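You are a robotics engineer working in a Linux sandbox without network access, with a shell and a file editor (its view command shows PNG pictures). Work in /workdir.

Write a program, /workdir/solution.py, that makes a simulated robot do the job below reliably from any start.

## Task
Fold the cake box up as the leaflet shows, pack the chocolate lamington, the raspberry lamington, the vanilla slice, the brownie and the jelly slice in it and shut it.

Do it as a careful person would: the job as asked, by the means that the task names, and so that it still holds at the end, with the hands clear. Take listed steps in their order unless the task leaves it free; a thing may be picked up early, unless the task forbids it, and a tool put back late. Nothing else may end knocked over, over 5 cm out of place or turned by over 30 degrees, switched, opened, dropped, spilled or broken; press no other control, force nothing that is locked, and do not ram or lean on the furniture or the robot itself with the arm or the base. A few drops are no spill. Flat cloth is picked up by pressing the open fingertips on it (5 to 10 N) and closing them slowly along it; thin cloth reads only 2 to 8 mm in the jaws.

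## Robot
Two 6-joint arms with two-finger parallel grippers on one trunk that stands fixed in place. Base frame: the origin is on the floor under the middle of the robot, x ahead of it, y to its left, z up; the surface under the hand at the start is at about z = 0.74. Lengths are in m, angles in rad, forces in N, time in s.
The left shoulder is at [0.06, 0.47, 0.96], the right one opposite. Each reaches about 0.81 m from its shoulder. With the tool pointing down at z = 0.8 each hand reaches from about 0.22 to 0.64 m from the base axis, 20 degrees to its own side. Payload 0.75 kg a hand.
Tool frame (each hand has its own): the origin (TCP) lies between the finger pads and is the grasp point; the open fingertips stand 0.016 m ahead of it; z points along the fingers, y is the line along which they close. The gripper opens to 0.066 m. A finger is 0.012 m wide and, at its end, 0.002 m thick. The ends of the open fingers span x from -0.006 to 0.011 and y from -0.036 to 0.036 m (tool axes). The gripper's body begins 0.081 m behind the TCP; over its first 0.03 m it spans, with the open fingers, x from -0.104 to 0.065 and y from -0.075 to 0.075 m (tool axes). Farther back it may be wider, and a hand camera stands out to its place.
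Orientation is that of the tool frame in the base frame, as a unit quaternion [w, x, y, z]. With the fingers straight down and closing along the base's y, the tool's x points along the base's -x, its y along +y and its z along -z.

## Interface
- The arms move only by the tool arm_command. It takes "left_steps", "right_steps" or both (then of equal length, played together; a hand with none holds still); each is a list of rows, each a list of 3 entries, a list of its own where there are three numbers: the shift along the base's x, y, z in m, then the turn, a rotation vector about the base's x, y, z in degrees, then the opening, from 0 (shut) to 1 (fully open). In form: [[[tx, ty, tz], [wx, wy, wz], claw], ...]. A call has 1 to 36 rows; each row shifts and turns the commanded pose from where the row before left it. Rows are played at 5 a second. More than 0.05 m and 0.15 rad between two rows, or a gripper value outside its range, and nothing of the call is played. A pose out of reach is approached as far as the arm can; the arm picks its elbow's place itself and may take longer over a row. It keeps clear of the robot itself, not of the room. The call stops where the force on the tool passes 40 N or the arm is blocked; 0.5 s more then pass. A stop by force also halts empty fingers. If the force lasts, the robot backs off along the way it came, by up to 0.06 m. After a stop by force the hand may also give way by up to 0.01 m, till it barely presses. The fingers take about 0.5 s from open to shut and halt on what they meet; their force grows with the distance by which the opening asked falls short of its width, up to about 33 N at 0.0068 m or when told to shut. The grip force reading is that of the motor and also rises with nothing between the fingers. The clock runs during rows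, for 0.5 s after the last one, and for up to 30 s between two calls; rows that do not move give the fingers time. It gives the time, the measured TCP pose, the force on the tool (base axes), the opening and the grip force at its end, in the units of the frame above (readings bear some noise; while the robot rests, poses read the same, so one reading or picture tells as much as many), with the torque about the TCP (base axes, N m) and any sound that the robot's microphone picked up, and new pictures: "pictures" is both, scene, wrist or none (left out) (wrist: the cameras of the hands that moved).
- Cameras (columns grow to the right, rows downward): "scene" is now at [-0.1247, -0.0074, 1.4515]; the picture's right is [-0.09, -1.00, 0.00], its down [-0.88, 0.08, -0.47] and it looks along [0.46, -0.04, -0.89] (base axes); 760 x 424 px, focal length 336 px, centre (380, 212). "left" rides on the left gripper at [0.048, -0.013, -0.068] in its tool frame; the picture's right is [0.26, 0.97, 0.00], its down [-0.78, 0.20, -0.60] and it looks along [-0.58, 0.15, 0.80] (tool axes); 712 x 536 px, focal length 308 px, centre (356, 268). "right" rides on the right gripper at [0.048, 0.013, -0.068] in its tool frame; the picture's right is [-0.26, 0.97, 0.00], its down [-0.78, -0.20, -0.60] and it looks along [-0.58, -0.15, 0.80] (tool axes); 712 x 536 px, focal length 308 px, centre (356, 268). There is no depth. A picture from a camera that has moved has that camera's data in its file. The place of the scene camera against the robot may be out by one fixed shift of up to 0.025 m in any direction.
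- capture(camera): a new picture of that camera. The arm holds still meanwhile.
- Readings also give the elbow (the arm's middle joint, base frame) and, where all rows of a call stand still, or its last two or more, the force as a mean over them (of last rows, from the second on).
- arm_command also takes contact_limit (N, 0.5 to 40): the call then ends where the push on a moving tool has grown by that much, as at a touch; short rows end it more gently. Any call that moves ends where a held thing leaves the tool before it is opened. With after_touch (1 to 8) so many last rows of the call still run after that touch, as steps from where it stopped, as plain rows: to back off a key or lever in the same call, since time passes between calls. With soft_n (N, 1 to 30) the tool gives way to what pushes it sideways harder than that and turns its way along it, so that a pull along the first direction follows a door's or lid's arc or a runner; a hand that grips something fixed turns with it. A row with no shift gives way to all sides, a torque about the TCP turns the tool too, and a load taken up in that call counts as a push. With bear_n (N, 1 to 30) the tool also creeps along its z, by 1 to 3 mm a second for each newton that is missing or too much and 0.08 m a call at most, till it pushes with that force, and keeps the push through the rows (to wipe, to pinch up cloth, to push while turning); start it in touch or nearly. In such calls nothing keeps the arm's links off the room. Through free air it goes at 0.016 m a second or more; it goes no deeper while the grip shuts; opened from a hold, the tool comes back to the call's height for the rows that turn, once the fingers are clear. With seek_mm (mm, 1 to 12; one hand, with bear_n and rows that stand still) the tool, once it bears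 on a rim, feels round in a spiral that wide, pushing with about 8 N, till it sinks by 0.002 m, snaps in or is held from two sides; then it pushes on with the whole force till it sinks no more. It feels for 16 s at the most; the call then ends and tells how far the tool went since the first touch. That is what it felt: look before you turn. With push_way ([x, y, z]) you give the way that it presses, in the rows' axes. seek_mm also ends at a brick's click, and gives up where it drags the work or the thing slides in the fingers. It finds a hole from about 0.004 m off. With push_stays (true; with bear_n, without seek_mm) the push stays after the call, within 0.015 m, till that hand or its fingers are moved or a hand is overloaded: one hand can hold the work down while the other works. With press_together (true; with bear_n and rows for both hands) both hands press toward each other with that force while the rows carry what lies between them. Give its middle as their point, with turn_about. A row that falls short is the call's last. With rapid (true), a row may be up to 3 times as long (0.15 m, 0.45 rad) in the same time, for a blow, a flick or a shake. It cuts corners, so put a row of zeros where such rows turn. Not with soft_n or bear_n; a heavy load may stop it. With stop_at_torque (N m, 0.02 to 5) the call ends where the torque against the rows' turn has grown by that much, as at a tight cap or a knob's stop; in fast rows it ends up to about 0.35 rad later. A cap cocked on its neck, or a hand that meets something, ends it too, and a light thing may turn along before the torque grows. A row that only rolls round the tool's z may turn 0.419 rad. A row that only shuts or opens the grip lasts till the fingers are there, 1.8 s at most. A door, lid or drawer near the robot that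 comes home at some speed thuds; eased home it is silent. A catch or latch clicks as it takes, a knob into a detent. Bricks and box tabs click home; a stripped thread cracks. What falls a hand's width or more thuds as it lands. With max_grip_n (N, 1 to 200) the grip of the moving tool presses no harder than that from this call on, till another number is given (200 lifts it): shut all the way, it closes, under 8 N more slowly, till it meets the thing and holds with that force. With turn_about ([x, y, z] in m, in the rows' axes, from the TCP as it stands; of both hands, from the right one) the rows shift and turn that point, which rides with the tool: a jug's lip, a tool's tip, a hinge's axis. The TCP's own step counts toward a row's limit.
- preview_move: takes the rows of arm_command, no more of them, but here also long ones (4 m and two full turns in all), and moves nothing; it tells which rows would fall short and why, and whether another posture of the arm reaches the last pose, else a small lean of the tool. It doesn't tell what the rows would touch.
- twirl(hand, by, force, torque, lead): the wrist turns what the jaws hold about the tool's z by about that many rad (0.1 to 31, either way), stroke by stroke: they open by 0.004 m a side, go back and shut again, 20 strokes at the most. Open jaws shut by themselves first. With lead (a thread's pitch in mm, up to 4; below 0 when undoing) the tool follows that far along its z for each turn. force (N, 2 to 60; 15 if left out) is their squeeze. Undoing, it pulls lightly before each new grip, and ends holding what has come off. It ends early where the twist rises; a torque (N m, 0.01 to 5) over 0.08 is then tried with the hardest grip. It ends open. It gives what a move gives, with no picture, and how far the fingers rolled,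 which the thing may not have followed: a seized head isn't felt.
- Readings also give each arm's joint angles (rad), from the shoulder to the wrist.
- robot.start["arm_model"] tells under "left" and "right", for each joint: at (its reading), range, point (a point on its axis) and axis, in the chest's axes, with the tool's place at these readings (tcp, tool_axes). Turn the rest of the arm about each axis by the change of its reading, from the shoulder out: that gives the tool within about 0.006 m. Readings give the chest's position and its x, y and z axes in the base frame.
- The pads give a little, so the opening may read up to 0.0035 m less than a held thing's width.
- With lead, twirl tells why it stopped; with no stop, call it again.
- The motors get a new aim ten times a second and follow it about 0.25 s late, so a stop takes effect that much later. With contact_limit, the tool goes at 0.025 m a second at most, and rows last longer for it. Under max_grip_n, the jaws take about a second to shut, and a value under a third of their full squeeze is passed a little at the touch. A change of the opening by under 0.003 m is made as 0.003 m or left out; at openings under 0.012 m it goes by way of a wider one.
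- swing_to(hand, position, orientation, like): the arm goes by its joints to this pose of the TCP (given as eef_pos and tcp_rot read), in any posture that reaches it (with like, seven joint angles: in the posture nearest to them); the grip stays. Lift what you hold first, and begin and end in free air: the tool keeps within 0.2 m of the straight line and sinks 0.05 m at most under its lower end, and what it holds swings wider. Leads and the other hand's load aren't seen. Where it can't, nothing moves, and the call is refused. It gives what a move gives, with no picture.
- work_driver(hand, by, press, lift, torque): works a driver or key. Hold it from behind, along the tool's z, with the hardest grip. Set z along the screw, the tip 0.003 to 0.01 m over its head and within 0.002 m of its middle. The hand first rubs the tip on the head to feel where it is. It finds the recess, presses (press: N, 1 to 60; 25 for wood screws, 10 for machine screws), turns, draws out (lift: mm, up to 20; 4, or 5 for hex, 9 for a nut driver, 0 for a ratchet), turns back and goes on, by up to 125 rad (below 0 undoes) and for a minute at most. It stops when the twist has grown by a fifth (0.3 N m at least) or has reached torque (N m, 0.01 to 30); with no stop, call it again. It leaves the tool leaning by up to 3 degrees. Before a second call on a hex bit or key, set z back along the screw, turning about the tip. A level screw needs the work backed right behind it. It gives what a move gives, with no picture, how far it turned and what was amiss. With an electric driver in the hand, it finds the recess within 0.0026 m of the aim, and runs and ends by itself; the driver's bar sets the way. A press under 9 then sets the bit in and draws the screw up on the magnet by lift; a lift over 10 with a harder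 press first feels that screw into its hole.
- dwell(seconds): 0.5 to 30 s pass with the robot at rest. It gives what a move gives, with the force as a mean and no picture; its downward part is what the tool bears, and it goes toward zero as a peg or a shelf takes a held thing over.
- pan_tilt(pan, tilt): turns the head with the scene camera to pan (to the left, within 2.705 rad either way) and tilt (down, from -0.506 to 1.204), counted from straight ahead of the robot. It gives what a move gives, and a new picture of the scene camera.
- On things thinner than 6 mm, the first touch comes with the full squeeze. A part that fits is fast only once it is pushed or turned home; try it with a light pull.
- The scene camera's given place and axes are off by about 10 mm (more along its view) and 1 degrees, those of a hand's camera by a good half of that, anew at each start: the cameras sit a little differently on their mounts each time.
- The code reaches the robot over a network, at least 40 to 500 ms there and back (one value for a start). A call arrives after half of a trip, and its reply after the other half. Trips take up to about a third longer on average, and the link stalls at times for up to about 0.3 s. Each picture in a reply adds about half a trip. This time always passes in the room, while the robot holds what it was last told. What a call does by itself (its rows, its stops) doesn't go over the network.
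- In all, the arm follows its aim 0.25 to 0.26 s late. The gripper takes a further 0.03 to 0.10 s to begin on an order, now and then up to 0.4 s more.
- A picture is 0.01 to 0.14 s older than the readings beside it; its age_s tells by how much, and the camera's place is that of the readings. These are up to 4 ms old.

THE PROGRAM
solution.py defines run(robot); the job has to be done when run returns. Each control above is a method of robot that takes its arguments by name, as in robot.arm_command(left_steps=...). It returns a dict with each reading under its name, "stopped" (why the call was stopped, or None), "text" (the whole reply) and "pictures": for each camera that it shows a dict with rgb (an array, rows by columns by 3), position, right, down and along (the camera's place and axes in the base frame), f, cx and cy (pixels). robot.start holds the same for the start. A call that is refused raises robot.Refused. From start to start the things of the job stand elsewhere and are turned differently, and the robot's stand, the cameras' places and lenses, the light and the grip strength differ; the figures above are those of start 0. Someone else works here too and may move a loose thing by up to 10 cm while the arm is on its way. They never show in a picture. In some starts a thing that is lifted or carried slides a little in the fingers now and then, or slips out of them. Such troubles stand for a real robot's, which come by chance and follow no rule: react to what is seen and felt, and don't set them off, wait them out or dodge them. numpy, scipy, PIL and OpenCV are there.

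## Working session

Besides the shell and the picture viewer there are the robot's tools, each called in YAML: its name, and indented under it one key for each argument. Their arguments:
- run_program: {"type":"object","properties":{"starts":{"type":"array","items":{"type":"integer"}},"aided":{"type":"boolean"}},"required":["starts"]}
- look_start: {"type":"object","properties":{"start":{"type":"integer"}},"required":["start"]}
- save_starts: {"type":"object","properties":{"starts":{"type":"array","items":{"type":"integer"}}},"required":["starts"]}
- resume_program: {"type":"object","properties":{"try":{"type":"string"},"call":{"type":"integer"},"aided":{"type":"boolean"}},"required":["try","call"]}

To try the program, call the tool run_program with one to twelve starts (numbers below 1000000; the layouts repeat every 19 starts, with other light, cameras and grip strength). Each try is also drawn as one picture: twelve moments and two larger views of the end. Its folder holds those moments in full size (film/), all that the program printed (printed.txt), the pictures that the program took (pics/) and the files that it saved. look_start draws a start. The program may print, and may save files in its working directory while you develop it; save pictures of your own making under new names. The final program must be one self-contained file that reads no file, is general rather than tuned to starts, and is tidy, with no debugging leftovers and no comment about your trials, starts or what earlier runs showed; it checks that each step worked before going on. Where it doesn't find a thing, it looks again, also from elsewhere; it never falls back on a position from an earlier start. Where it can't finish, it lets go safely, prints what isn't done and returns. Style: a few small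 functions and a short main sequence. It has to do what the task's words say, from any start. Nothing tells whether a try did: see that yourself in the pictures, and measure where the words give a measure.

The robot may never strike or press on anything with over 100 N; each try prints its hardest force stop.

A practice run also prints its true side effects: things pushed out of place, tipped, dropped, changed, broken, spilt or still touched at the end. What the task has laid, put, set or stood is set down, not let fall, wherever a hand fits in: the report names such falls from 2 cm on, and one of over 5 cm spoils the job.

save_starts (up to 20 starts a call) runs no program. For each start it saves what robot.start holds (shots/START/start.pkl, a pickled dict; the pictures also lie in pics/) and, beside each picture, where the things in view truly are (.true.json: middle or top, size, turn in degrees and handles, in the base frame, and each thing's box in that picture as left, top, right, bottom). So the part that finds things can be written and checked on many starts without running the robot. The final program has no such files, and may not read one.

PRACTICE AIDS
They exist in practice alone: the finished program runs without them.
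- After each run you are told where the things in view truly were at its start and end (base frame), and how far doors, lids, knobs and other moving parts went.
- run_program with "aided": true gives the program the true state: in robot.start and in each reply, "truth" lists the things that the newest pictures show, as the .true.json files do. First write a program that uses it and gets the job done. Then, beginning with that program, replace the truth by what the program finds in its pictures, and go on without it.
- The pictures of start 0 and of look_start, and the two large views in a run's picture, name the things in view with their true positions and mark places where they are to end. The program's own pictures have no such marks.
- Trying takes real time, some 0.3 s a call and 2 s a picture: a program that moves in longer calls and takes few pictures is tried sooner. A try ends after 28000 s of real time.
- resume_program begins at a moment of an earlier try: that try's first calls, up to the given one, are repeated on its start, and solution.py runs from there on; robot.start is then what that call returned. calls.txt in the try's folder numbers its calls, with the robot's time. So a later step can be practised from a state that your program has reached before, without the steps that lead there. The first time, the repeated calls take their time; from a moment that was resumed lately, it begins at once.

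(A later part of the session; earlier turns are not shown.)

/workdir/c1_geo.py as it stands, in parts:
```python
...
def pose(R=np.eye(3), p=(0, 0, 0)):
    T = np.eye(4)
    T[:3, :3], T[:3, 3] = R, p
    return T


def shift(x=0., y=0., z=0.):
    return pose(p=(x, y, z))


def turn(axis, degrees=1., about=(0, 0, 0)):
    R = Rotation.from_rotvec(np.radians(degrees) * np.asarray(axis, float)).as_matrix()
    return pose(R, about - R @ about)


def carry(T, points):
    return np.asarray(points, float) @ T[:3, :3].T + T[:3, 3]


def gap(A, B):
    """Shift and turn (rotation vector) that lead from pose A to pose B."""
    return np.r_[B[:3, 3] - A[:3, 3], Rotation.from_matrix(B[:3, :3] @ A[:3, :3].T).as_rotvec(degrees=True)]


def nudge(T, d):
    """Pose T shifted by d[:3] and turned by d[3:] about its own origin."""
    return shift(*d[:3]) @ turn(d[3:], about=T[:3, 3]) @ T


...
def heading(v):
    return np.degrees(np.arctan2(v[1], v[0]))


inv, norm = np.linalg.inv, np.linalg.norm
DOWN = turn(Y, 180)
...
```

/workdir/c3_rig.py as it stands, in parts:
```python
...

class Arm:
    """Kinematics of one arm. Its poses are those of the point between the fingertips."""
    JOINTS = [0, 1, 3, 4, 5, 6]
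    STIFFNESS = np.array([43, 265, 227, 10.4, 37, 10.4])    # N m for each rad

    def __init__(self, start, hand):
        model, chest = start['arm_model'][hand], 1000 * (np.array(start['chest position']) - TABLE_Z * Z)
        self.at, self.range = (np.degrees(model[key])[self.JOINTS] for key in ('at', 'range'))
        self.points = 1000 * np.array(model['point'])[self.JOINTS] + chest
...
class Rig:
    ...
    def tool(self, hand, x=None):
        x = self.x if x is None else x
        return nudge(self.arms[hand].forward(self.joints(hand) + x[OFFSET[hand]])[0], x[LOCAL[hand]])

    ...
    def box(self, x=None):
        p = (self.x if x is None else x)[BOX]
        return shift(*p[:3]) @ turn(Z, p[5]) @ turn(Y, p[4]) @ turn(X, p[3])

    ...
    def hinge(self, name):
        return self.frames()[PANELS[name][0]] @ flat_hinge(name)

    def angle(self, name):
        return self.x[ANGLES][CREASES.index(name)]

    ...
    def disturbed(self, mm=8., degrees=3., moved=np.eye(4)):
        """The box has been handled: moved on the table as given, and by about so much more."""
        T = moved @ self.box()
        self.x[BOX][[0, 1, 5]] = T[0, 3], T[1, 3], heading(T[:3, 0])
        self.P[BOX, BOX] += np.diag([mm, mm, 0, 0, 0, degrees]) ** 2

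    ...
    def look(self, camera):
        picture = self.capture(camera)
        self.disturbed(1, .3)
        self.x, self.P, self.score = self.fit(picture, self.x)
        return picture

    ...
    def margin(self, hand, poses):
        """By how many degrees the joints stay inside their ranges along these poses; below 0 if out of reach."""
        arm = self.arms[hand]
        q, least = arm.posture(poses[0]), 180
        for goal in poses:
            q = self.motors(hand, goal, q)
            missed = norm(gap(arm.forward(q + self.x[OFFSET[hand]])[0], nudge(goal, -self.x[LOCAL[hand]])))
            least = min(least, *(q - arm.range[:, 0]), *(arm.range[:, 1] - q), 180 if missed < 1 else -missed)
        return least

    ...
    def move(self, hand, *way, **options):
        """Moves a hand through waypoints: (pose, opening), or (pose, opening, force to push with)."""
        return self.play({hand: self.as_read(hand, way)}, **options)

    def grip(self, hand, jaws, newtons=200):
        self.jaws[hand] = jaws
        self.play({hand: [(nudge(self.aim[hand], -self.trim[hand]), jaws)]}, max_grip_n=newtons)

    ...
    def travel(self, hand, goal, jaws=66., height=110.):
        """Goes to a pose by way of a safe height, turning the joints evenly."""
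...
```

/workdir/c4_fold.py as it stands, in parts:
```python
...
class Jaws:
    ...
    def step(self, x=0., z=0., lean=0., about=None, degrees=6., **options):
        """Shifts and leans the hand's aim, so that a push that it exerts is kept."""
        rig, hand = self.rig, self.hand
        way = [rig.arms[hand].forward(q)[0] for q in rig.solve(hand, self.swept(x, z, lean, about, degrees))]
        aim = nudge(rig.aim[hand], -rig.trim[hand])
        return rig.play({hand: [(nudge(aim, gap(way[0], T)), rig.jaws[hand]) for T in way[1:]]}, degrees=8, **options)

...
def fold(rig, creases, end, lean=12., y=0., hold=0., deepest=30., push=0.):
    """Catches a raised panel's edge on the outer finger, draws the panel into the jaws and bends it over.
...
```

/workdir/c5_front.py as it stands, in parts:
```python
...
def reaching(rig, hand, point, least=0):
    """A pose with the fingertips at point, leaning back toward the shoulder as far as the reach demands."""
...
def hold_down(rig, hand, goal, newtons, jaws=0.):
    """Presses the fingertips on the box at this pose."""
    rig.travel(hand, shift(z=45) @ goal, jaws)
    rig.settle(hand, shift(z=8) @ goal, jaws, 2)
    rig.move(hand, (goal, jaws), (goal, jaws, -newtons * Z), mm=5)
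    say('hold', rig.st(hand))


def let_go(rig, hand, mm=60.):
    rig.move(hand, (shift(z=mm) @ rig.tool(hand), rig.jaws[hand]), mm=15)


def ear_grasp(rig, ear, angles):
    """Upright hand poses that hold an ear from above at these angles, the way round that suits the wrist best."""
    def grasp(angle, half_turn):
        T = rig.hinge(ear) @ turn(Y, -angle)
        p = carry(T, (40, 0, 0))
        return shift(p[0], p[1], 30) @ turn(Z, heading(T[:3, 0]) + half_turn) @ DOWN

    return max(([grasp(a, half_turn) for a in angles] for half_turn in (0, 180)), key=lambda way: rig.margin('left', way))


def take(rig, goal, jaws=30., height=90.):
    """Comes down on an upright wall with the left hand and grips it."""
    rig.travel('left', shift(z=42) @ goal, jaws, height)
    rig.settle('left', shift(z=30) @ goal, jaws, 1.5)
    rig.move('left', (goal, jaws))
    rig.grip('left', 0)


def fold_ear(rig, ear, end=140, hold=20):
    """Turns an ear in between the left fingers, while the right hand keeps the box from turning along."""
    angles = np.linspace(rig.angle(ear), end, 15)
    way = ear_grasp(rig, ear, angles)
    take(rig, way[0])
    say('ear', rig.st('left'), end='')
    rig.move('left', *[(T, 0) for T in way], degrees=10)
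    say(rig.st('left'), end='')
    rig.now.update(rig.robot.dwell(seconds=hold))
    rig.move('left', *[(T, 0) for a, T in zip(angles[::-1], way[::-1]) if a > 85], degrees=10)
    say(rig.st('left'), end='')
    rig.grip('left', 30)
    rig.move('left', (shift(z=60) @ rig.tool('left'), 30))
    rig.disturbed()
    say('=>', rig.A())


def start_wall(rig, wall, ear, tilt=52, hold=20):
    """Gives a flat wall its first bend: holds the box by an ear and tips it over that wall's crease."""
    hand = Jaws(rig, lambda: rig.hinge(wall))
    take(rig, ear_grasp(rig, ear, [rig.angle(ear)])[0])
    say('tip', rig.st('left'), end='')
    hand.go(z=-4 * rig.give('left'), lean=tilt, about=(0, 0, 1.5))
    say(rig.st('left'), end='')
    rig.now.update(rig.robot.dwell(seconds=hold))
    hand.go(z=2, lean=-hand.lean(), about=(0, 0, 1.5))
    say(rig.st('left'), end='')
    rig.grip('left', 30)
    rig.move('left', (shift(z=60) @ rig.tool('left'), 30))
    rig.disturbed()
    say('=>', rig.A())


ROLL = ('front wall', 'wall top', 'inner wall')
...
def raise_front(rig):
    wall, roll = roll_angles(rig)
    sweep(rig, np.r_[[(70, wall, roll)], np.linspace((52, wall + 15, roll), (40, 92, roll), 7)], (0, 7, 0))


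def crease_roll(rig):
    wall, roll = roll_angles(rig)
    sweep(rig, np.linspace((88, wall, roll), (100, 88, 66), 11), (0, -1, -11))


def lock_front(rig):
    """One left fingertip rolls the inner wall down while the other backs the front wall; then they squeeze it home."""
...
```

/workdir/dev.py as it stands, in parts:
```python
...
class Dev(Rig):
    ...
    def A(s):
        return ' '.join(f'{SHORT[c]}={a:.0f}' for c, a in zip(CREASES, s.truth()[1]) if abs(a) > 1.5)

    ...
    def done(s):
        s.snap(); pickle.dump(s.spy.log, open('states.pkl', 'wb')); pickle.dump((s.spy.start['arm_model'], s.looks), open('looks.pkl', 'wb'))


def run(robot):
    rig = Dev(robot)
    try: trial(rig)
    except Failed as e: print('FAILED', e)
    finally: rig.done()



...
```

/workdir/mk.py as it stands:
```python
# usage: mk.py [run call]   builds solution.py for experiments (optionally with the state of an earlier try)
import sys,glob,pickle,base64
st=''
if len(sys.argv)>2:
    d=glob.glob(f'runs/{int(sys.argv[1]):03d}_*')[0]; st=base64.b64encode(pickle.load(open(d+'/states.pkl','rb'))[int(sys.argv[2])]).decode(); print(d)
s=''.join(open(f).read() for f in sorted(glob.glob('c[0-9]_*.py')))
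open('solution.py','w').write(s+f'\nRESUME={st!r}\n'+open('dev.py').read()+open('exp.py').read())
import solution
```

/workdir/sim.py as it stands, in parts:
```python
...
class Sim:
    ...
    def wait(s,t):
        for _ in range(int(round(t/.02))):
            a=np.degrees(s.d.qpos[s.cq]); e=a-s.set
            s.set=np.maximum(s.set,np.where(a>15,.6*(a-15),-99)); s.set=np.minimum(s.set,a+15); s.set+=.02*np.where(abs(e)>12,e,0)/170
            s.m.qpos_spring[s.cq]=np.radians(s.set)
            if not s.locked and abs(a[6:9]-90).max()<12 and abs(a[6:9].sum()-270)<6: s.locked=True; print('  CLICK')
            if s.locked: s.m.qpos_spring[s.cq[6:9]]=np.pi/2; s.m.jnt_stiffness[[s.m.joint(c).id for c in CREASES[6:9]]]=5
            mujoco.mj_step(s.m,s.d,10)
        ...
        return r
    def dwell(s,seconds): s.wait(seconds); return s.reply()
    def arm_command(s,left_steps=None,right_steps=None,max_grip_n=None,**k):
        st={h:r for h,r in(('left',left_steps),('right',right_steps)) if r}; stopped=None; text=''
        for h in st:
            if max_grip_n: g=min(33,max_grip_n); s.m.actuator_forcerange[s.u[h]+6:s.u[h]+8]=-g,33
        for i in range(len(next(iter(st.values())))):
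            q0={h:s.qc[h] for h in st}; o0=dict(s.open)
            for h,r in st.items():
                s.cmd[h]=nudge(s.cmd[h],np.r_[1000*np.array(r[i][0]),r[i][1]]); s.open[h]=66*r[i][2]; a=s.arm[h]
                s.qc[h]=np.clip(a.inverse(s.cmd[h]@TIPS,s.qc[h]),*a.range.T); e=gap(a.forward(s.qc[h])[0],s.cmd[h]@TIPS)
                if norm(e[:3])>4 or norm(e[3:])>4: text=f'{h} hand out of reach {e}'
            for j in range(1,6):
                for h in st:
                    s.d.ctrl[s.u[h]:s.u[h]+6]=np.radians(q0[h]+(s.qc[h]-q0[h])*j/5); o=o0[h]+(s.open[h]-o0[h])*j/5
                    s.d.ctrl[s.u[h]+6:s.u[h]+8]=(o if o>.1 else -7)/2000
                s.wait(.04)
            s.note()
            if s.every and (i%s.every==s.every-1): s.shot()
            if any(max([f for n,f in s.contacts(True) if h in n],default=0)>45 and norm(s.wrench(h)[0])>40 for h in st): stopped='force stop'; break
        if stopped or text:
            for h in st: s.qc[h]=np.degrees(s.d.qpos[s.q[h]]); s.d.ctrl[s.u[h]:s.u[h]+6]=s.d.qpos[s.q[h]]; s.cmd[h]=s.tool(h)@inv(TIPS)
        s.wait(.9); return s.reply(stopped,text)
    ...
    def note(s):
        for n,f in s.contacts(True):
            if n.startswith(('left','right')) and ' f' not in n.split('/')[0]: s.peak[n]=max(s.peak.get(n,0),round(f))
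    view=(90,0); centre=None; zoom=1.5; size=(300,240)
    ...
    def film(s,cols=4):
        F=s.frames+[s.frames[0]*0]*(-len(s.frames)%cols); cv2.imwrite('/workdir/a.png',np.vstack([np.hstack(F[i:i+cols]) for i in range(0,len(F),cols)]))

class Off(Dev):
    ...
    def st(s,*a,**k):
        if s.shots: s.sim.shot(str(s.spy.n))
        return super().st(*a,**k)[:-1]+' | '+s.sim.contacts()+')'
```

View /workdir/a.png

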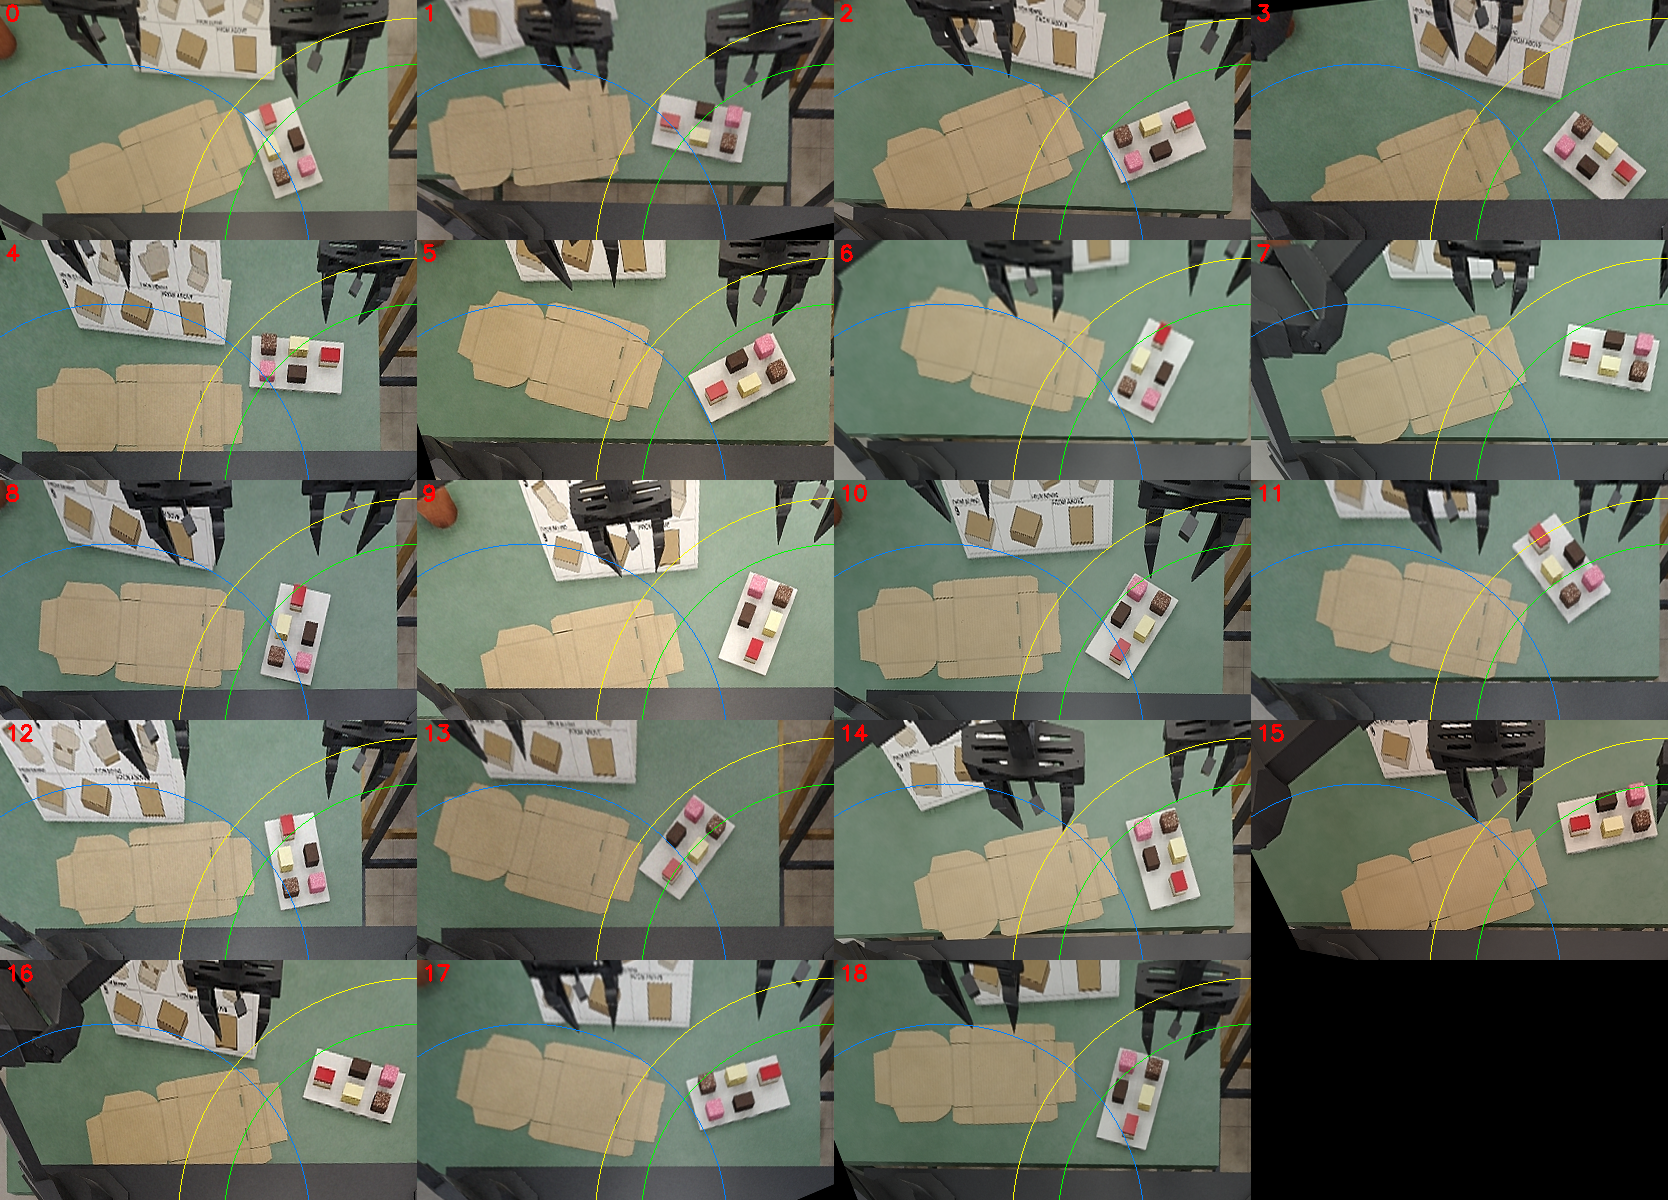

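```bash
cd /workdir; python3 - <<'E'
s=open('c3_rig.py').read()
s=s.replace('''            least = min(least, *(q - arm.range[:, 0]), *(arm.range[:, 1] - q), 180 if missed < 1 else -missed)
''','''            room = min(x - ROBOT_FRONT for x, _, z in carry(goal, GRIPPER) if z < 400)
            least = min(least, *(q - arm.range[:, 0]), *(arm.range[:, 1] - q), room, 180 if missed < 1 else -missed)
''').replace('''    """By how many degrees the joints stay inside their ranges along these poses; below 0 if out of reach."""''','''    """By how much the joints keep inside their ranges and the hand off the robot; below 0 if out of reach."""''')
s=s.replace('''class Arm:''','''ROBOT_FRONT = 175
GRIPPER = np.array([(x, s * y, z) for s in (1, -1) for x, y, z in
                    ((0, 33, 0), (20, 77, -85), (-20, 77, -85), (0, 77, -112), (60, 26, -74), (60, 26, -100), (-110, 22, -98), (-110, 22, -140))])


class Arm:''')
open('c3_rig.py','w').write(s)
s=open('c5_front.py').read()
s=s.replace('degrees=10','degrees=8')
s=s.replace('''def fold_ear(''','''def shove(rig, goal):
    """Takes the box by a side and sets it down at this pose."""
    path = [nudge(rig.box(), u * gap(rig.box(), goal)) for u in np.linspace(0, 1, 5)]
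    way = max(([T @ shift(x, 0, 32) @ turn(Z, yaw) @ DOWN for T in path] for x in (-90, 90) for yaw in (90, -90)),
              key=lambda way: rig.margin('left', way))
    take(rig, way[0])
    before = rig.tool('left')
    rig.move('left', *[(shift(z=4) @ T, 0) for T in way], (way[-1], 0), mm=15)
    say('shove', rig.st('left'), end='')
    rig.disturbed(5, 2, rig.tool('left') @ inv(before))
    rig.grip('left', 30)
    rig.move('left', (shift(z=50) @ rig.tool('left'), 30), (shift(z=90) @ rig.tool('left'), 66), mm=20)
    rig.look('left')
    say(gap(goal, rig.box()), rig.A())


def fold_ear(''')
open('c5_front.py','w').write(s)
E
cat > exp.py <<'E'

LEVEL = 1
def say(*a, level=1, **k):
    if level <= LEVEL: print(*a, **k)

def trial(rig):
    shove(rig,shift(400,310)@turn(Z,-12))
    for ear,x in (('right front ear',-50),('left front ear',50)):
        rig.travel('left',rig.box()@shift(0,40,130)@DOWN)
        p=carry(rig.box(),(x,-182,3)); rig.travel('right',reaching(rig,'right',p+80*Z,22)); rig.look('right')
        hold_down(rig,'right',reaching(rig,'right',carry(rig.box(),(x,-182,3)),22),15)
        fold_ear(rig,ear); rig.grip('left',66); rig.look('left')
        let_go(rig,'right')
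    rig.travel('right',shift(330,-100,200)@DOWN); rig.look('scene')
    shove(rig,shift(400,380))
    start_wall(rig,'front wall','left front ear',tilt=44); rig.grip('left',66); rig.look('left')
E
cat > t1.py <<'E'
exec(open('sim.py').read()); exec(open('exp.py').read())
sim=Sim((420,320,0),dict(RS=81,LS=84,RFE=-2,LFE=-5)); rig=Off(sim)
trial(rig); print(sim.peak)
E
python3 t1.py | cut -c1-700; python3 mk.py 38 117
```

```text
shove  [5](-108,9,32 w2 g33 F-0,1,9 b-16,-10,0 y-12 RS=81 LS=85 RFE=-2 LFE=-5 | Lf+1/LS:33 Lf-1/LS:33)[ 3.7 -0.3  0.   0.   0.   0.3] RS=81 LS=85 RFE=-2 LFE=-5
hold  [15](-50,-182,4 w0 g14 F-1,-5,21 b0,0,0 y0 RS=81 LS=85 RFE=-2 LFE=-5 | Rf+1/IW:8 Rf-1/IW:8)
ear  [20](96,-134,29 w2 g33 F-2,1,5 b2,-0,0 y-0 RS=86 LS=84 RFE=-2 LFE=-5 | Lf+1/RFE:30 Lf-1/RFE:36 Rf+1/IW:9 Rf-1/IW:9) [21](72,-67,33 w2 g33 F-9,3,5 b5,-0,0 y-1 RS=86 LS=84 RFE=137 LFE=-5 | Lf+1/RFE:33 Lf-1/RFE:37 Rf+1/IW:8 Rf-1/IW:8) [23](58,-96,33 w2 g33 F-12,5,6 b5,0,0 y-1 RS=86 LS=84 RFE=88 LFE=-5 | Lf+1/RFE:33 Lf-1/RFE:33 Rf+1/IW:9 Rf-1/IW:9)=> RS=82 LS=84 RFE=82 LFE=-5
hold  [33](50,-182,5 w0 g14 F2,5,19 b0,0,0 y0 RS=82 LS=84 RFE=82 LFE=-5 | Rf+1/IW:8 Rf-1/IW:8)
ear  [38](-99,-133,30 w2 g33 F-2,1,7 b-0,0,-0 y0 RS=81 LS=85 RFE=82 LFE=-7 | Lf+1/LFE:40 Lf-1/LFE:38 Rf+1/IW:9 Rf-1/IW:9) [39](-67,-66,32 w2 g33 F6,-3,-4 b-2,-1,0 y1 RS=82 LS=88 RFE=82 LFE=138 | Lf+1/LFE:33 Lf-1/LFE:30 Rf+1/IW:11 Rf-1/IW:11) [41](-52,-98,33 w2 g33 F-9,5,9 b-2,-1,-0 y1 RS=82 LS=88 RFE=82 LFE=87 | Lf+1/LFE:34 Lf-1/LFE:34 Rf+1/IW:8 Rf-1/IW:8)=> RS=82 LS=85 RFE=82 LFE=82
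shove  [51](-105,68,32 w2 g33 F-1,-0,10 b-13,86,0 y11 RS=82 LS=85 RFE=82 LFE=82 | Lf+1/LS:33 Lf-1/LS:33)[ 4.  -0.9  0.   0.   0.  -0.8] RS=82 LS=85 RFE=82 LFE=82
tip  [57](-55,-99,29 w2 g33 F-2,1,6 b-5,6,0 y4 RS=81 LS=86 RFE=81 LFE=78 | Lf+1/LFE:33 Lf-1/LFE:33) [58](-53,-118,25 w2 g33 F-6,7,11 b-9,-11,64 y10 RS=81 LS=82 RFE=81 LFE=75 FW=34 WT=4 BW=-2 LID=-2 | FW/LFE:6 Lf+1/LFE:33 Lf-1/LFE:31)  [60] force stop
 [60](-57,-111,35 w2 g33 F-2,2,2 b-1,0,36 y7 RS=81 LS=82 RFE=81 LFE=76 FW=16 BW=-3 LID=-2 | Lf+1/LFE:42 Lf-1/LFE:32)=> RS=81 LS=84 RFE=81 LFE=80 FW=15
{'left d405/right palm': 35, 'left d405/right d405': 11}
runs/038_start10
```

```bash
cd /workdir; python3 - <<'E'
s=open('sim.py').read()
s=s.replace("s.peak[n]=max(s.peak.get(n,0),round(f))","s.peak[n]=max(s.peak.get(n,(0,0)),(round(f),s.calls))").replace("    every=0\n","    every=0; calls=0\n").replace("    def dwell(s,seconds): s.wait(seconds);","    def dwell(s,seconds): s.calls+=1; s.wait(seconds);").replace("stopped=None; text=''\n","stopped=None; text=''; s.calls+=1\n")
open('sim.py','w').write(s)
E
python3 t1.py | tail -1
```

```text
{'left d405/right palm': (35, 39), 'left d405/right d405': (11, 39)}
```

```bash
cd /workdir; python3 - <<'E'
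s=open('c3_rig.py').read()
a=s.index("GRIPPER = np.array"); b=s.index("class Arm:")
s=s[:a]+'''# Balls that cover the gripper with its cameras: x, y, z from the point between the fingertips, and radius.
HAND = np.array([(0, 0, -30, 30), (0, 50, -70, 22), (0, -50, -70, 22), (0, 55, -98, 25), (0, -55, -98, 25), (0, 0, -98, 25),
                 (38, 0, -87, 25), (-85, 0, -119, 30), (0, 0, -140, 42), (0, 0, -190, 42)])


def apart(A, B):
    """The clear space between two grippers at these poses."""
    a, b = carry(A, HAND[:, :3]), carry(B, HAND[:, :3])
    return (norm(a[:, None] - b, axis=2) - HAND[:, 3:] - HAND[:, 3]).min()


'''+s[b:]
s=s.replace("room = min(x - ROBOT_FRONT for x, _, z in carry(goal, GRIPPER) if z < 400)","room = min((carry(goal, HAND[:, :3])[:, 0] - HAND[:, 3]).min() - ROBOT_FRONT, apart(goal, other))")
s=s.replace("""        arm = self.arms[hand]
        q, least""","""        arm, other = self.arms[hand], self.tool('right' if hand == 'left' else 'left')
        q, least""")
open('c3_rig.py','w').write(s)
s=open('c5_front.py').read()
s=s.replace('''    return max(([grasp(a, half_turn)''','''    say([rig.margin('left',[grasp(a, half_turn) for a in angles]).__round__() for half_turn in (0, 180)])
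    return max(([grasp(a, half_turn)''')
open('c5_front.py','w').write(s)
E
python3 t1.py | cut -c1-200
```

```text
shove  [5](-108,9,32 w2 g33 F-0,1,9 b-16,-10,0 y-12 RS=81 LS=85 RFE=-2 LFE=-5 | Lf+1/LS:33 Lf-1/LS:33)[ 3.7 -0.3  0.   0.   0.   0.3] RS=81 LS=85 RFE=-2 LFE=-5
hold  [15](-50,-182,4 w0 g14 F-1,-5,21 b0,0,0 y0 RS=81 LS=85 RFE=-2 LFE=-5 | Rf+1/IW:8 Rf-1/IW:8)
[-37, 23]
ear  [20](96,-134,29 w2 g33 F-2,1,5 b2,-0,0 y-0 RS=86 LS=84 RFE=-2 LFE=-5 | Lf+1/RFE:30 Lf-1/RFE:36 Rf+1/IW:9 Rf-1/IW:9) [21](72,-67,33 w2 g33 F-9,3,5 b5,-0,0 y-1 RS=86 LS=84 RFE=137 LFE=-5 | Lf+1/RFE
hold  [33](50,-182,5 w0 g14 F2,5,19 b0,0,0 y0 RS=82 LS=84 RFE=82 LFE=-5 | Rf+1/IW:8 Rf-1/IW:8)
[-17, -82]
ear  [38](-99,-133,30 w2 g33 F-2,1,7 b-0,0,-0 y0 RS=81 LS=85 RFE=82 LFE=-7 | Lf+1/LFE:40 Lf-1/LFE:38 Rf+1/IW:9 Rf-1/IW:9) [39](-67,-66,32 w2 g33 F6,-3,-4 b-2,-1,0 y1 RS=82 LS=88 RFE=82 LFE=138 | Lf+1/
shove  [51](-105,68,32 w2 g33 F-1,-0,10 b-13,86,0 y11 RS=82 LS=85 RFE=82 LFE=82 | Lf+1/LS:33 Lf-1/LS:33)[ 4.  -0.9  0.   0.   0.  -0.8] RS=82 LS=85 RFE=82 LFE=82
[50, 20]
tip  [57](-55,-99,29 w2 g33 F-2,1,6 b-5,6,0 y4 RS=81 LS=86 RFE=81 LFE=78 | Lf+1/LFE:33 Lf-1/LFE:33) [58](-53,-118,25 w2 g33 F-6,7,11 b-9,-11,64 y10 RS=81 LS=82 RFE=81 LFE=75 FW=34 WT=4 BW=-2 LID=-2 | 
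 [60](-57,-111,35 w2 g33 F-2,2,2 b-1,0,36 y7 RS=81 LS=82 RFE=81 LFE=76 FW=16 BW=-3 LID=-2 | Lf+1/LFE:42 Lf-1/LFE:32)=> RS=81 LS=84 RFE=81 LFE=80 FW=15
{'left d405/right palm': (35, 39), 'left d405/right d405': (11, 39)}
```

```bash
cd /workdir; cat > t2.py <<'E'
exec(open('sim.py').read())
import itertools
for box in ((400,310,-12),(400,330,0),(400,340,-20),(400,310,10)):
  sim=Sim(box,dict(RS=81,LS=84,RFE=-2,LFE=-5)); rig=Off(sim)
  for ear in ('right front ear','left front ear'):
    way=ear_grasp(rig,ear,np.linspace(0,140,8)); res=[]
    for x,y,lean,roll in itertools.product((-70,-35,0,35,70),(-185,),(26,34,42,50),(-45,0,45)):
        p=carry(rig.box(),(x,y,3)); T=shift(*p)@turn(Z,heading(p-rig.arms['right'].shoulder))@turn(Y,-lean)@turn(Z,roll)@DOWN
        m=rig.margin('right',[T])
        if m>3: res.append((round(min(apart(T,W) for W in way)),round(m),x,y,lean,roll))
    print(box,ear,sorted(res,reverse=True)[:4],[r for r in sorted(res,reverse=True) if r[-1]==0][:3])
E
python3 t2.py
```

```text
[-37, 27]
(400, 310, -12) right front ear [(85, 15, -70, -185, 50, 0), (71, 16, -70, -185, 42, 0), (60, 16, -35, -185, 50, 0), (59, 14, -70, -185, 34, 0)] [(85, 15, -70, -185, 50, 0), (71, 16, -70, -185, 42, 0), (60, 16, -35, -185, 50, 0)]
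[26, -82]
(400, 310, -12) left front ear [(17, 11, 70, -185, 50, 0), (13, 11, 70, -185, 50, -45), (8, 10, 70, -185, 42, 0), (7, 13, 35, -185, 50, -45)] [(17, 11, 70, -185, 50, 0), (8, 10, 70, -185, 42, 0), (3, 6, 70, -185, 34, 0)]
[-29, 26]
(400, 330, 0) right front ear [(90, 14, -70, -185, 50, 0), (78, 14, -70, -185, 50, -45), (74, 14, -70, -185, 42, 0), (65, 12, -35, -185, 50, 0)] [(90, 14, -70, -185, 50, 0), (74, 14, -70, -185, 42, 0), (65, 12, -35, -185, 50, 0)]
[45, -93]
(400, 330, 0) left front ear [(2, 5, 35, -185, 50, -45), (-1, 12, -35, -185, 50, -45), (-1, 9, 0, -185, 50, -45), (-5, 14, -70, -185, 50, -45)] [(-19, 5, 35, -185, 50, 0), (-26, 11, -70, -185, 34, 0), (-31, 9, 0, -185, 50, 0)]
[-47, 32]
(400, 340, -20) right front ear [(55, 11, -35, -185, 50, 0), (44, 9, -35, -185, 42, 0), (33, 11, 0, -185, 50, 0), (31, 5, -35, -185, 34, 0)] [(55, 11, -35, -185, 50, 0), (44, 9, -35, -185, 42, 0), (33, 11, 0, -185, 50, 0)]
[14, -69]
(400, 340, -20) left front ear [(23, 9, 70, -185, 50, 0), (21, 9, 70, -185, 50, -45), (13, 10, 35, -185, 50, -45), (12, 7, 70, -185, 42, -45)] [(23, 9, 70, -185, 50, 0), (10, 7, 70, -185, 42, 0), (-4, 10, 35, -185, 50, 0)]
[-19, 22]
(400, 310, 10) right front ear [(94, 16, -70, -185, 50, 0), (77, 16, -70, -185, 42, -45), (76, 16, -70, -185, 42, 0), (76, 13, -35, -185, 50, -45)] [(94, 16, -70, -185, 50, 0), (76, 16, -70, -185, 42, 0), (67, 13, -35, -185, 50, 0)]
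[40, -105]
(400, 310, 10) left front ear [(0, 3, 35, -185, 50, -45), (-1, 9, 0, -185, 50, -45), (-5, 13, -35, -185, 50, -45), (-10, 7, 0, -185, 42, -45)] [(-27, 13, -70, -185, 34, 0), (-27, 3, 35, -185, 50, 0), (-34, 9, 0, -185, 50, 0)]
```

```bash
cd /workdir; python3 - <<'E'
s=open('c5_front.py').read()
a=s.index("def ear_grasp"); b=s.index("def take(")
s=s[:a]+'''def ear_grasp(rig, ear, angles, leans=(0, -12, -24)):
    """Hand poses that hold an ear from above at these angles, in the way that leaves the arm most room."""
    def grasp(angle, half_turn, lean):
        T = rig.hinge(ear) @ turn(Y, -angle)
        p = carry(T, (40, 0, 0))
        return shift(p[0], p[1], 30) @ turn(Z, heading(T[:3, 0]) + half_turn) @ turn(Y, lean) @ DOWN

    ways = [[grasp(a, half_turn, lean) for a in angles] for half_turn in (0, 180) for lean in leans]
    say([round(rig.margin('left', way)) for way in ways])
    return max(ways, key=lambda way: min(25, rig.margin('left', way)))


'''+s[b:]
s=s.replace("ear_grasp(rig, ear, [rig.angle(ear)])[0]","ear_grasp(rig, ear, [rig.angle(ear)], (0,))[0]")
open('c5_front.py','w').write(s)
E
sed -i "s/(('right front ear',-50),('left front ear',50))/(('right front ear',-60),('left front ear',60))/; s/,22)/,34)/g; s/        let_go(rig,'right')/        rig.move('right',(shift(0,-60,90)@rig.tool('right'),66),mm=20)/" exp.py; python3 t1.py | cut -c1-200;  python3 mk.py 38 117
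```

```text
shove  [5](-108,9,32 w2 g33 F-0,1,9 b-16,-10,0 y-12 RS=81 LS=85 RFE=-2 LFE=-5 | Lf+1/LS:33 Lf-1/LS:33)[ 3.7 -0.3  0.   0.   0.   0.3] RS=81 LS=85 RFE=-2 LFE=-5
hold  [15](-60,-182,5 w0 g14 F-1,-4,23 b0,1,0 y0 RS=81 LS=85 RFE=-2 LFE=-5 | Rf+1/IW:9 Rf-1/IW:9)
[-37, -31, -29, 26, 21, 8]
ear  [20](97,-133,29 w1 g33 F-2,1,5 b2,0,0 y-0 RS=85 LS=84 RFE=-3 LFE=-5 | Lf+1/RFE:44 Lf-1/RFE:31 Rf+1/IW:10 Rf-1/IW:10) [21](72,-67,32 w2 g33 F-9,3,5 b6,-0,-0 y-1 RS=86 LS=84 RFE=137 LFE=-5 | Lf+1/R
hold  [33](60,-181,5 w0 g14 F1,2,20 b0,0,0 y-0 RS=81 LS=84 RFE=82 LFE=-5 | Rf+1/IW:11 Rf-1/IW:11)
[-6, 21, 34, -84, -64, -50]
ear  [38](-96,-136,31 w2 g33 F0,-1,6 b0,0,0 y0 RS=81 LS=86 RFE=82 LFE=-4 | Lf+1/LFE:34 Lf-1/LFE:34 Rf+1/IW:12 Rf-1/IW:13) [39](-68,-65,32 w2 g33 F-5,3,8 b-4,0,0 y1 RS=81 LS=87 RFE=82 LFE=136 | Lf+1/LS
shove  [51](-105,81,33 w2 g33 F-1,-0,10 b-13,102,0 y13 RS=81 LS=85 RFE=82 LFE=80 | Lf+1/LS:33 Lf-1/LS:33)[ 3.9 -1.5  0.   0.   0.  -0.6] RS=81 LS=85 RFE=82 LFE=80
[49, 19]
tip  [57](-56,-101,30 w2 g33 F-1,1,6 b-3,2,0 y2 RS=81 LS=86 RFE=81 LFE=79 | Lf+1/LFE:32 Lf-1/LFE:28) [58](-54,-120,25 w2 g33 F-7,7,12 b-12,-9,63 y12 RS=81 LS=80 RFE=81 LFE=72 FW=34 WT=4 BW=-2 LID=-2 |
{}
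runs/038_start10
```

resume_program:
  try: "038_start10"
  call: 117
  aided: true

```text
start 10: the program ran to its end; ended at 468 s after 79 calls; force stops 0; side effects: none; picture: runs/039_start10/film.png
truly, at the start (base frame, m): cake box middle [0.409, 0.338, 0.741], turned 4.0 degrees; chocolate lamington middle [0.464, -0.157, 0.764], turned 58.0 degrees; cake box inside top [0.409, 0.34, 0.743], turned 4.0 degrees; raspberry lamington middle [0.505, -0.091, 0.764], turned 58.0 degrees; vanilla slice middle [0.392, -0.112, 0.763], turned 58.0 degrees; brownie middle [0.432, -0.047, 0.762], turned 58.0 degrees; jelly slice middle [0.327, -0.046, 0.763], turned 58.0 degrees; cake box front wall middle [0.418, 0.215, 0.741], turned to -0.0 degrees (shut 90.0, open 0.0); cake box wall top middle [0.42, 0.185, 0.741], turned to -0.0 degrees (shut 90.0, open 0.0); cake box left front ear middle [0.3, 0.207, 0.741], turned to -0.0 degrees (shut 90.0, open 0.0); cake box inner wall middle [0.423, 0.156, 0.741], turned to -0.0 degrees (shut 90.0, open 0.0); cake box left side middle [0.291, 0.329, 0.741], turned to 0.0 degrees (shut 90.0, open 0.0); cake box right front ear middle [0.536, 0.225, 0.741], turned to -0.0 degrees (shut 90.0, open 0.0); cake box right side middle [0.526, 0.347, 0.741], turned to 0.0 degrees (shut 90.0, open 0.0); cake board middle [0.412, -0.08, 0.745], turned 58.0 degrees; cake box back wall middle [0.399, 0.461, 0.741], turned to -0.0 degrees (shut 90.0, open 0.0)
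truly, at the end (base frame, m): cake box middle [0.401, 0.38, 0.742], turned 1.0 degrees; chocolate lamington middle [0.464, -0.157, 0.764], turned 58.0 degrees; cake box inside top [0.401, 0.382, 0.743], turned 1.0 degrees; raspberry lamington middle [0.505, -0.091, 0.764], turned 58.0 degrees; vanilla slice middle [0.392, -0.112, 0.763], turned 58.0 degrees; brownie middle [0.432, -0.047, 0.762], turned 58.0 degrees; jelly slice middle [0.327, -0.046, 0.763], turned 58.0 degrees; cake box left front ear middle [0.335, 0.279, 0.772], turned to 75.5 degrees (shut 90.0, open 0.0); cake box wall top middle [0.402, 0.231, 0.762], turned to 0.6 degrees (shut 90.0, open 0.0); cake box front wall middle [0.402, 0.258, 0.751], turned to 21.0 degrees (shut 90.0, open 0.0); cake box inner wall middle [0.403, 0.203, 0.773], turned to 0.4 degrees (shut 90.0, open 0.0); cake box left side middle [0.306, 0.379, 0.768], turned to 82.1 degrees (shut 90.0, open 0.0); cake box right front ear middle [0.468, 0.284, 0.771], turned to 83.1 degrees (shut 90.0, open 0.0); cake box right side middle [0.496, 0.381, 0.768], turned to 83.2 degrees (shut 90.0, open 0.0); cake board middle [0.412, -0.08, 0.745], turned 58.0 degrees; cake box left back ear middle [0.299, 0.501, 0.767], turned to -10.3 degrees (shut 90.0, open 0.0)
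truly, parts that move: cake box front wall turns from 90 (shut) to 0 (open) degrees: -0 at the start, -5.5 to 42.1 on the way, 21 at the end; cake box wall top turns from 90 (shut) to 0 (open) degrees: -0 at the start, -0.2 to 1.5 on the way, 0.6 at the end; cake box left front ear turns from 90 (shut) to 0 (open) degrees: -0 at the start, -23.4 to 127.1 on the way, 75.5 at the end; cake box inner wall turns from 90 (shut) to 0 (open) degrees: -0 at the start, -0 to 2.7 on the way, 0.4 at the end; cake box left side turns from 90 (shut) to 0 (open) degrees: 0 at the start, -0.1 to 144.5 on the way, 82.1 at the end; cake box right front ear turns from 90 (shut) to 0 (open) degrees: -0 at the start, -2.3 to 140.5 on the way, 83.1 at the end; cake box right side turns from 90 (shut) to 0 (open) degrees: 0 at the start, 0 to 91.1 on the way, 83.2 at the end; cake box back wall turns from 90 (shut) to 0 (open) degrees: -0 at the start, -3 to 1.3 on the way, -0.1 at the end
shove  [123](-107,8,34 w2 g33 F1,-0,2 b-20,-10,1 y-14 RS=81 LS=89 RFE=-2 LFE=-5 LBE=-10)[-1.6  0.8 -0.  -0.   0.   1. ] RS=81 LS=86 RFE=-2 LFE=-5 LBE=-10
hold  [135](-63,-187,5 w0 g25 F2,8,17 b2,2,0 y-1 RS=81 LS=86 RFE=-2 LFE=-5 LBE=-10)
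[-38, -32, -30, 26, 22, 8]
ear  [141](96,-133,32 w2 g33 F-3,2,3 b2,2,0 y0 RS=90 LS=86 RFE=-2 LFE=-5 LBE=-10) [142](69,-64,35 w2 g33 F-5,2,0 b1,2,2 y0 RS=91 LS=86 RFE=140 LFE=-5 LBE=-10 FW=-6 IW=3) [144](56,-94,35 w2 g33 F-4,1,1 b1,2,1 y0 RS=90 LS=86 RFE=89 LFE=-5 LBE=-10 FW=-4 IW=2)=> RS=84 LS=86 RFE=84 LFE=-5 LBE=-10
hold  [158](57,-185,7 w0 g26 F6,14,18 b-2,-22,0 y1 RS=84 LS=86 RFE=84 LFE=-5 LBE=-10)
[-6, 21, 36, -82, -61, -48]
ear  [163](-95,-133,30 w2 g33 F3,-1,0 b-2,-22,0 y1 RS=84 LS=87 RFE=84 LFE=-6 LBE=-10) [164](-68,-93,35 w5 g33 F-1,-9,-0 b21,-20,5 y-5 RS=83 LS=70 RFE=84 LFE=125 LBE=-10) [166](-55,-99,33 w2 g33 F-4,-3,5 b27,-18,0 y-8 RS=83 LS=79 RFE=84 LFE=96 LBE=-10)=> RS=83 LS=79 RFE=84 LFE=75 LBE=-10
shove  [180](-139,79,35 w2 g33 F0,-1,3 b-54,111,1 y20 RS=83 LS=89 RFE=84 LFE=75 LBE=-10)[ 0.3 -3.6 -0.  -0.  -0.  -0.3] RS=83 LS=86 RFE=84 LFE=75 LBE=-10
[49, 13]
tip  [189](-55,-102,30 w2 g33 F-0,-1,2 b-0,2,0 y0 RS=83 LS=86 RFE=84 LFE=75 LBE=-10) [190](-56,-121,22 w2 g33 F-7,4,13 b-1,-23,64 y0 RS=83 LS=82 RFE=83 LFE=78 LBE=-10 FW=41 BW=-3) [192](-55,-100,36 w2 g33 F4,-3,-2 b1,4,2 y1 RS=83 LS=82 RFE=83 LFE=76 LBE=-10 FW=22)=> RS=83 LS=82 RFE=83 LFE=76 LBE=-10 FW=21
```

```bash
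cd /workdir; cat runs/039*/printed.txt
```

```text
shove  [123](-107,8,34 w2 g33 F1,-0,2 b-20,-10,1 y-14 RS=81 LS=89 RFE=-2 LFE=-5 LBE=-10)[-1.6  0.8 -0.  -0.   0.   1. ] RS=81 LS=86 RFE=-2 LFE=-5 LBE=-10
hold  [135](-63,-187,5 w0 g25 F2,8,17 b2,2,0 y-1 RS=81 LS=86 RFE=-2 LFE=-5 LBE=-10)
[-38, -32, -30, 26, 22, 8]
ear  [141](96,-133,32 w2 g33 F-3,2,3 b2,2,0 y0 RS=90 LS=86 RFE=-2 LFE=-5 LBE=-10) [142](69,-64,35 w2 g33 F-5,2,0 b1,2,2 y0 RS=91 LS=86 RFE=140 LFE=-5 LBE=-10 FW=-6 IW=3) [144](56,-94,35 w2 g33 F-4,1,1 b1,2,1 y0 RS=90 LS=86 RFE=89 LFE=-5 LBE=-10 FW=-4 IW=2)=> RS=84 LS=86 RFE=84 LFE=-5 LBE=-10
hold  [158](57,-185,7 w0 g26 F6,14,18 b-2,-22,0 y1 RS=84 LS=86 RFE=84 LFE=-5 LBE=-10)
[-6, 21, 36, -82, -61, -48]
ear  [163](-95,-133,30 w2 g33 F3,-1,0 b-2,-22,0 y1 RS=84 LS=87 RFE=84 LFE=-6 LBE=-10) [164](-68,-93,35 w5 g33 F-1,-9,-0 b21,-20,5 y-5 RS=83 LS=70 RFE=84 LFE=125 LBE=-10) [166](-55,-99,33 w2 g33 F-4,-3,5 b27,-18,0 y-8 RS=83 LS=79 RFE=84 LFE=96 LBE=-10)=> RS=83 LS=79 RFE=84 LFE=75 LBE=-10
shove  [180](-139,79,35 w2 g33 F0,-1,3 b-54,111,1 y20 RS=83 LS=89 RFE=84 LFE=75 LBE=-10)[ 0.3 -3.6 -0.  -0.  -0.  -0.3] RS=83 LS=86 RFE=84 LFE=75 LBE=-10
[49, 13]
tip  [189](-55,-102,30 w2 g33 F-0,-1,2 b-0,2,0 y0 RS=83 LS=86 RFE=84 LFE=75 LBE=-10) [190](-56,-121,22 w2 g33 F-7,4,13 b-1,-23,64 y0 RS=83 LS=82 RFE=83 LFE=78 LBE=-10 FW=41 BW=-3) [192](-55,-100,36 w2 g33 F4,-3,-2 b1,4,2 y1 RS=83 LS=82 RFE=83 LFE=76 LBE=-10 FW=22)=> RS=83 LS=82 RFE=83 LFE=76 LBE=-10 FW=21
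```

```bash
cd /workdir
python3 - <<'E'
s=open('dev.py').read()
s=s.replace("    rig = Dev(robot)\n","    rig = Dev(robot); t0 = time.time(); print(time.strftime('%X'))\n").replace("    finally: rig.done()","    finally: rig.done(); print('real', round(time.time() - t0), 'calls', rig.spy.n)")
open('dev.py','w').write(s)
E
cat > exp.py <<'E'

LEVEL = 1
def say(*a, level=1, **k):
    if level <= LEVEL: print(*a, **k)

def trial(rig):
    fold(rig,ROLL,135,lean=25,hold=10,deepest=13,push=3); rig.grip('left',66); rig.look('left')
    shove(rig,shift(380,255))
    rig.travel('left',rig.box()@shift(0,60,130)@DOWN)
    raise_front(rig); rig.look('left')
    crease_roll(rig); rig.look('left')
    lock_front(rig); rig.grip('left',66); rig.look('left')
E
cat > t1.py <<'E'
exec(open('sim.py').read()); exec(open('exp.py').read())
sim=Sim((400,380,0),dict(RS=83,LS=82,RFE=83,LFE=76,FW=21,LBE=-10)); rig=Off(sim)
rig.shots=True; sim.zoom=1
trial(rig); print(sim.peak); sim.film(5)
E
python3 t1.py | sed 's/ \[/\n[/g' | cut -c1-220;  python3 mk.py 39 196
```

```text
fold d13 
[6](99,0,29 w39 g0 F1,0,5 b-0,0,-0 y-0 RS=83 LS=82 RFE=83 LFE=76 LBE=-10 FW=21 | )
[7](84,2,35 w3 g33 F-9,-9,9 b0,-3,9 y0 RS=83 LS=82 RFE=83 LFE=76 LBE=-10 FW=11 WT=19 IW=29 BW=-3 LID=-2 | Lf+1/IW:35 Lf-1/IW:31)
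[8](68,0,65 w2 g33 F10,9,-4 b-3,2,3 y0 RS=83 LS=82 RFE=83 LFE=76 LBE=-10 FW=29 WT=12 IW=18 | Lf+1/IW:33 Lf-1/IW:34)
[9](-8,-4,71 w0 g24 F-0,0,6 b-2,37,13 y-2 RS=83 LS=81 RFE=83 LFE=78 LBE=-10 FW=44 WT=40 IW=41 LID=4 | BW/RBE:1 Lf+1/IW:50 Lf-1/IW:60) 
[11] force stop

[11](29,4,79 w1 g33 F1,3,-0 b-3,12,23 y2 RS=83 LS=81 RFE=83 LFE=76 LBE=-10 FW=33 WT=27 IW=26 LID=7 | BW/RBE:2 Lf+1/WT:2 Lf+1/IW:6 Lf-1/IW:4)=> RS=83 LS=82 RFE=83 LFE=76 LBE=-10 FW=22 WT=18 IW=18
shove 
[20](-112,-150,32 w2 g33 F-6,7,10 b-17,-153,-0 y-2 RS=83 LS=85 RFE=83 LFE=76 LBE=-10 FW=23 WT=18 IW=18 | Lf+1/LS:34 Lf-1/LS:33)[4.6 3.2 0.  0.  0.  0.5] RS=83 LS=83 RFE=83 LFE=76 LBE=-10 FW=23 WT=18 IW=18
hold 
[31](-1,51,3 w66 g0 F0,0,28 b0,0,-0 y-0 RS=83 LS=83 RFE=83 LFE=76 LBE=-10 FW=24 WT=18 IW=18 | Lf+1/base:14 Lf-1/base:8)

[32](4,-102,53 w0 g15 F-14,-36,10 b5,0,-0 y1 RS=84 LS=81 RFE=90 LFE=91 LBE=-10 FW=90 WT=19 IW=18 | Lf+1/base:15 Lf-1/base:14 WT/LFE:1 Rf-1/WT:12)=> RS=82 LS=81 RFE=84 LFE=80 LBE=-10 FW=51 WT=18 IW=18
 
[37] right hand out of reach
[-27.4  12.6  -5.9  -1.2   1.5   8.9]
 
[38] right hand out of reach
[-21.4   9.9  -3.6  -0.7   1.1   6.9]
hold 
[41](-2,50,3 w66 g0 F-0,-0,28 b0,-0,-0 y-0 RS=82 LS=81 RFE=84 LFE=80 LBE=-10 FW=50 WT=18 IW=18 | Lf+1/base:14 Lf-1/base:8)
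 
[42] right hand out of reach
[-3.6  0.9 -1.4 -0.7 -0.1  1.5]

[42](11,-64,69 w0 g14 F-2,-2,3 b2,0,-0 y0 RS=85 LS=84 RFE=92 LFE=92 LBE=-10 FW=89 WT=46 IW=37 | Lf+1/base:16 Lf-1/base:15 WT/LFE:1 Rf+1/IW:1 Rf-1/IW:5) 
[46] right hand out of reach
[-17.1  30.3  20.8   6.4  -3.2   9.9]
=> RS=83 LS=82 RFE=84 LFE=83 LBE=-10 FW=57 WT=28 IW=24
lock 
[50](-0,-75,47 w58 g1 F-1,-1,13 b1,12,-0 y0 RS=84 LS=84 RFE=89 LFE=89 LBE=-10 FW=85 WT=56 IW=48 | IW/LFE:1 Lf+1/IW:7)
[51](3,-74,30 w40 g4 F6,-4,6 b4,6,-0 y0 RS=88 LS=88 RFE=89 LFE=89 LBE=-10 FW=85 WT=66 IW=66 | IW/RFE:1 FW/LFE:3 IW/LFE:7 Lf-1/FW:2 Lf+1/IW:10)
[52](-10,-109,16 w13 g14 F9,-8,-3 b-9,-17,0 y0 RS=89 LS=89 RFE=90 LFE=90 LBE=-10 FW=89 WT=76 IW=99 | WT/RFE:6 IW/RFE:6 WT/LFE:2 IW/LFE:6 Lf-1/FW:14 Lf+1/IW:14)  CLICK

[53](-12,-110,16 w9 g33 F8,-7,-3 b-11,-16,-0 y0 RS=90 LS=90 RFE=90 LFE=90 LBE=-10 FW=90 WT=91 IW=90 | FW/RFE:2 WT/RFE:3 IW/RFE:13 FW/LFE:3 WT/LFE:4 IW/LFE:13 Lf-1/FW:33 Lf+1/IW:33)
[54](-11,-110,16 w9 g33 F2,-1,5 b-10,-17,-0 y0 RS=90 LS=90 RFE=90 LFE=90 LBE=-10 FW=90 WT=91 IW=90 | FW/RFE:2 WT/RFE:1 IW/RFE:13 FW/LFE:2 WT/LFE:9 IW/LFE:13 Lf-1/FW:33 Lf+1/IW:33)=> RS=90 LS=90 RFE=89 LFE=89 LBE=-10 FW=9
{}
runs/039_start10
```

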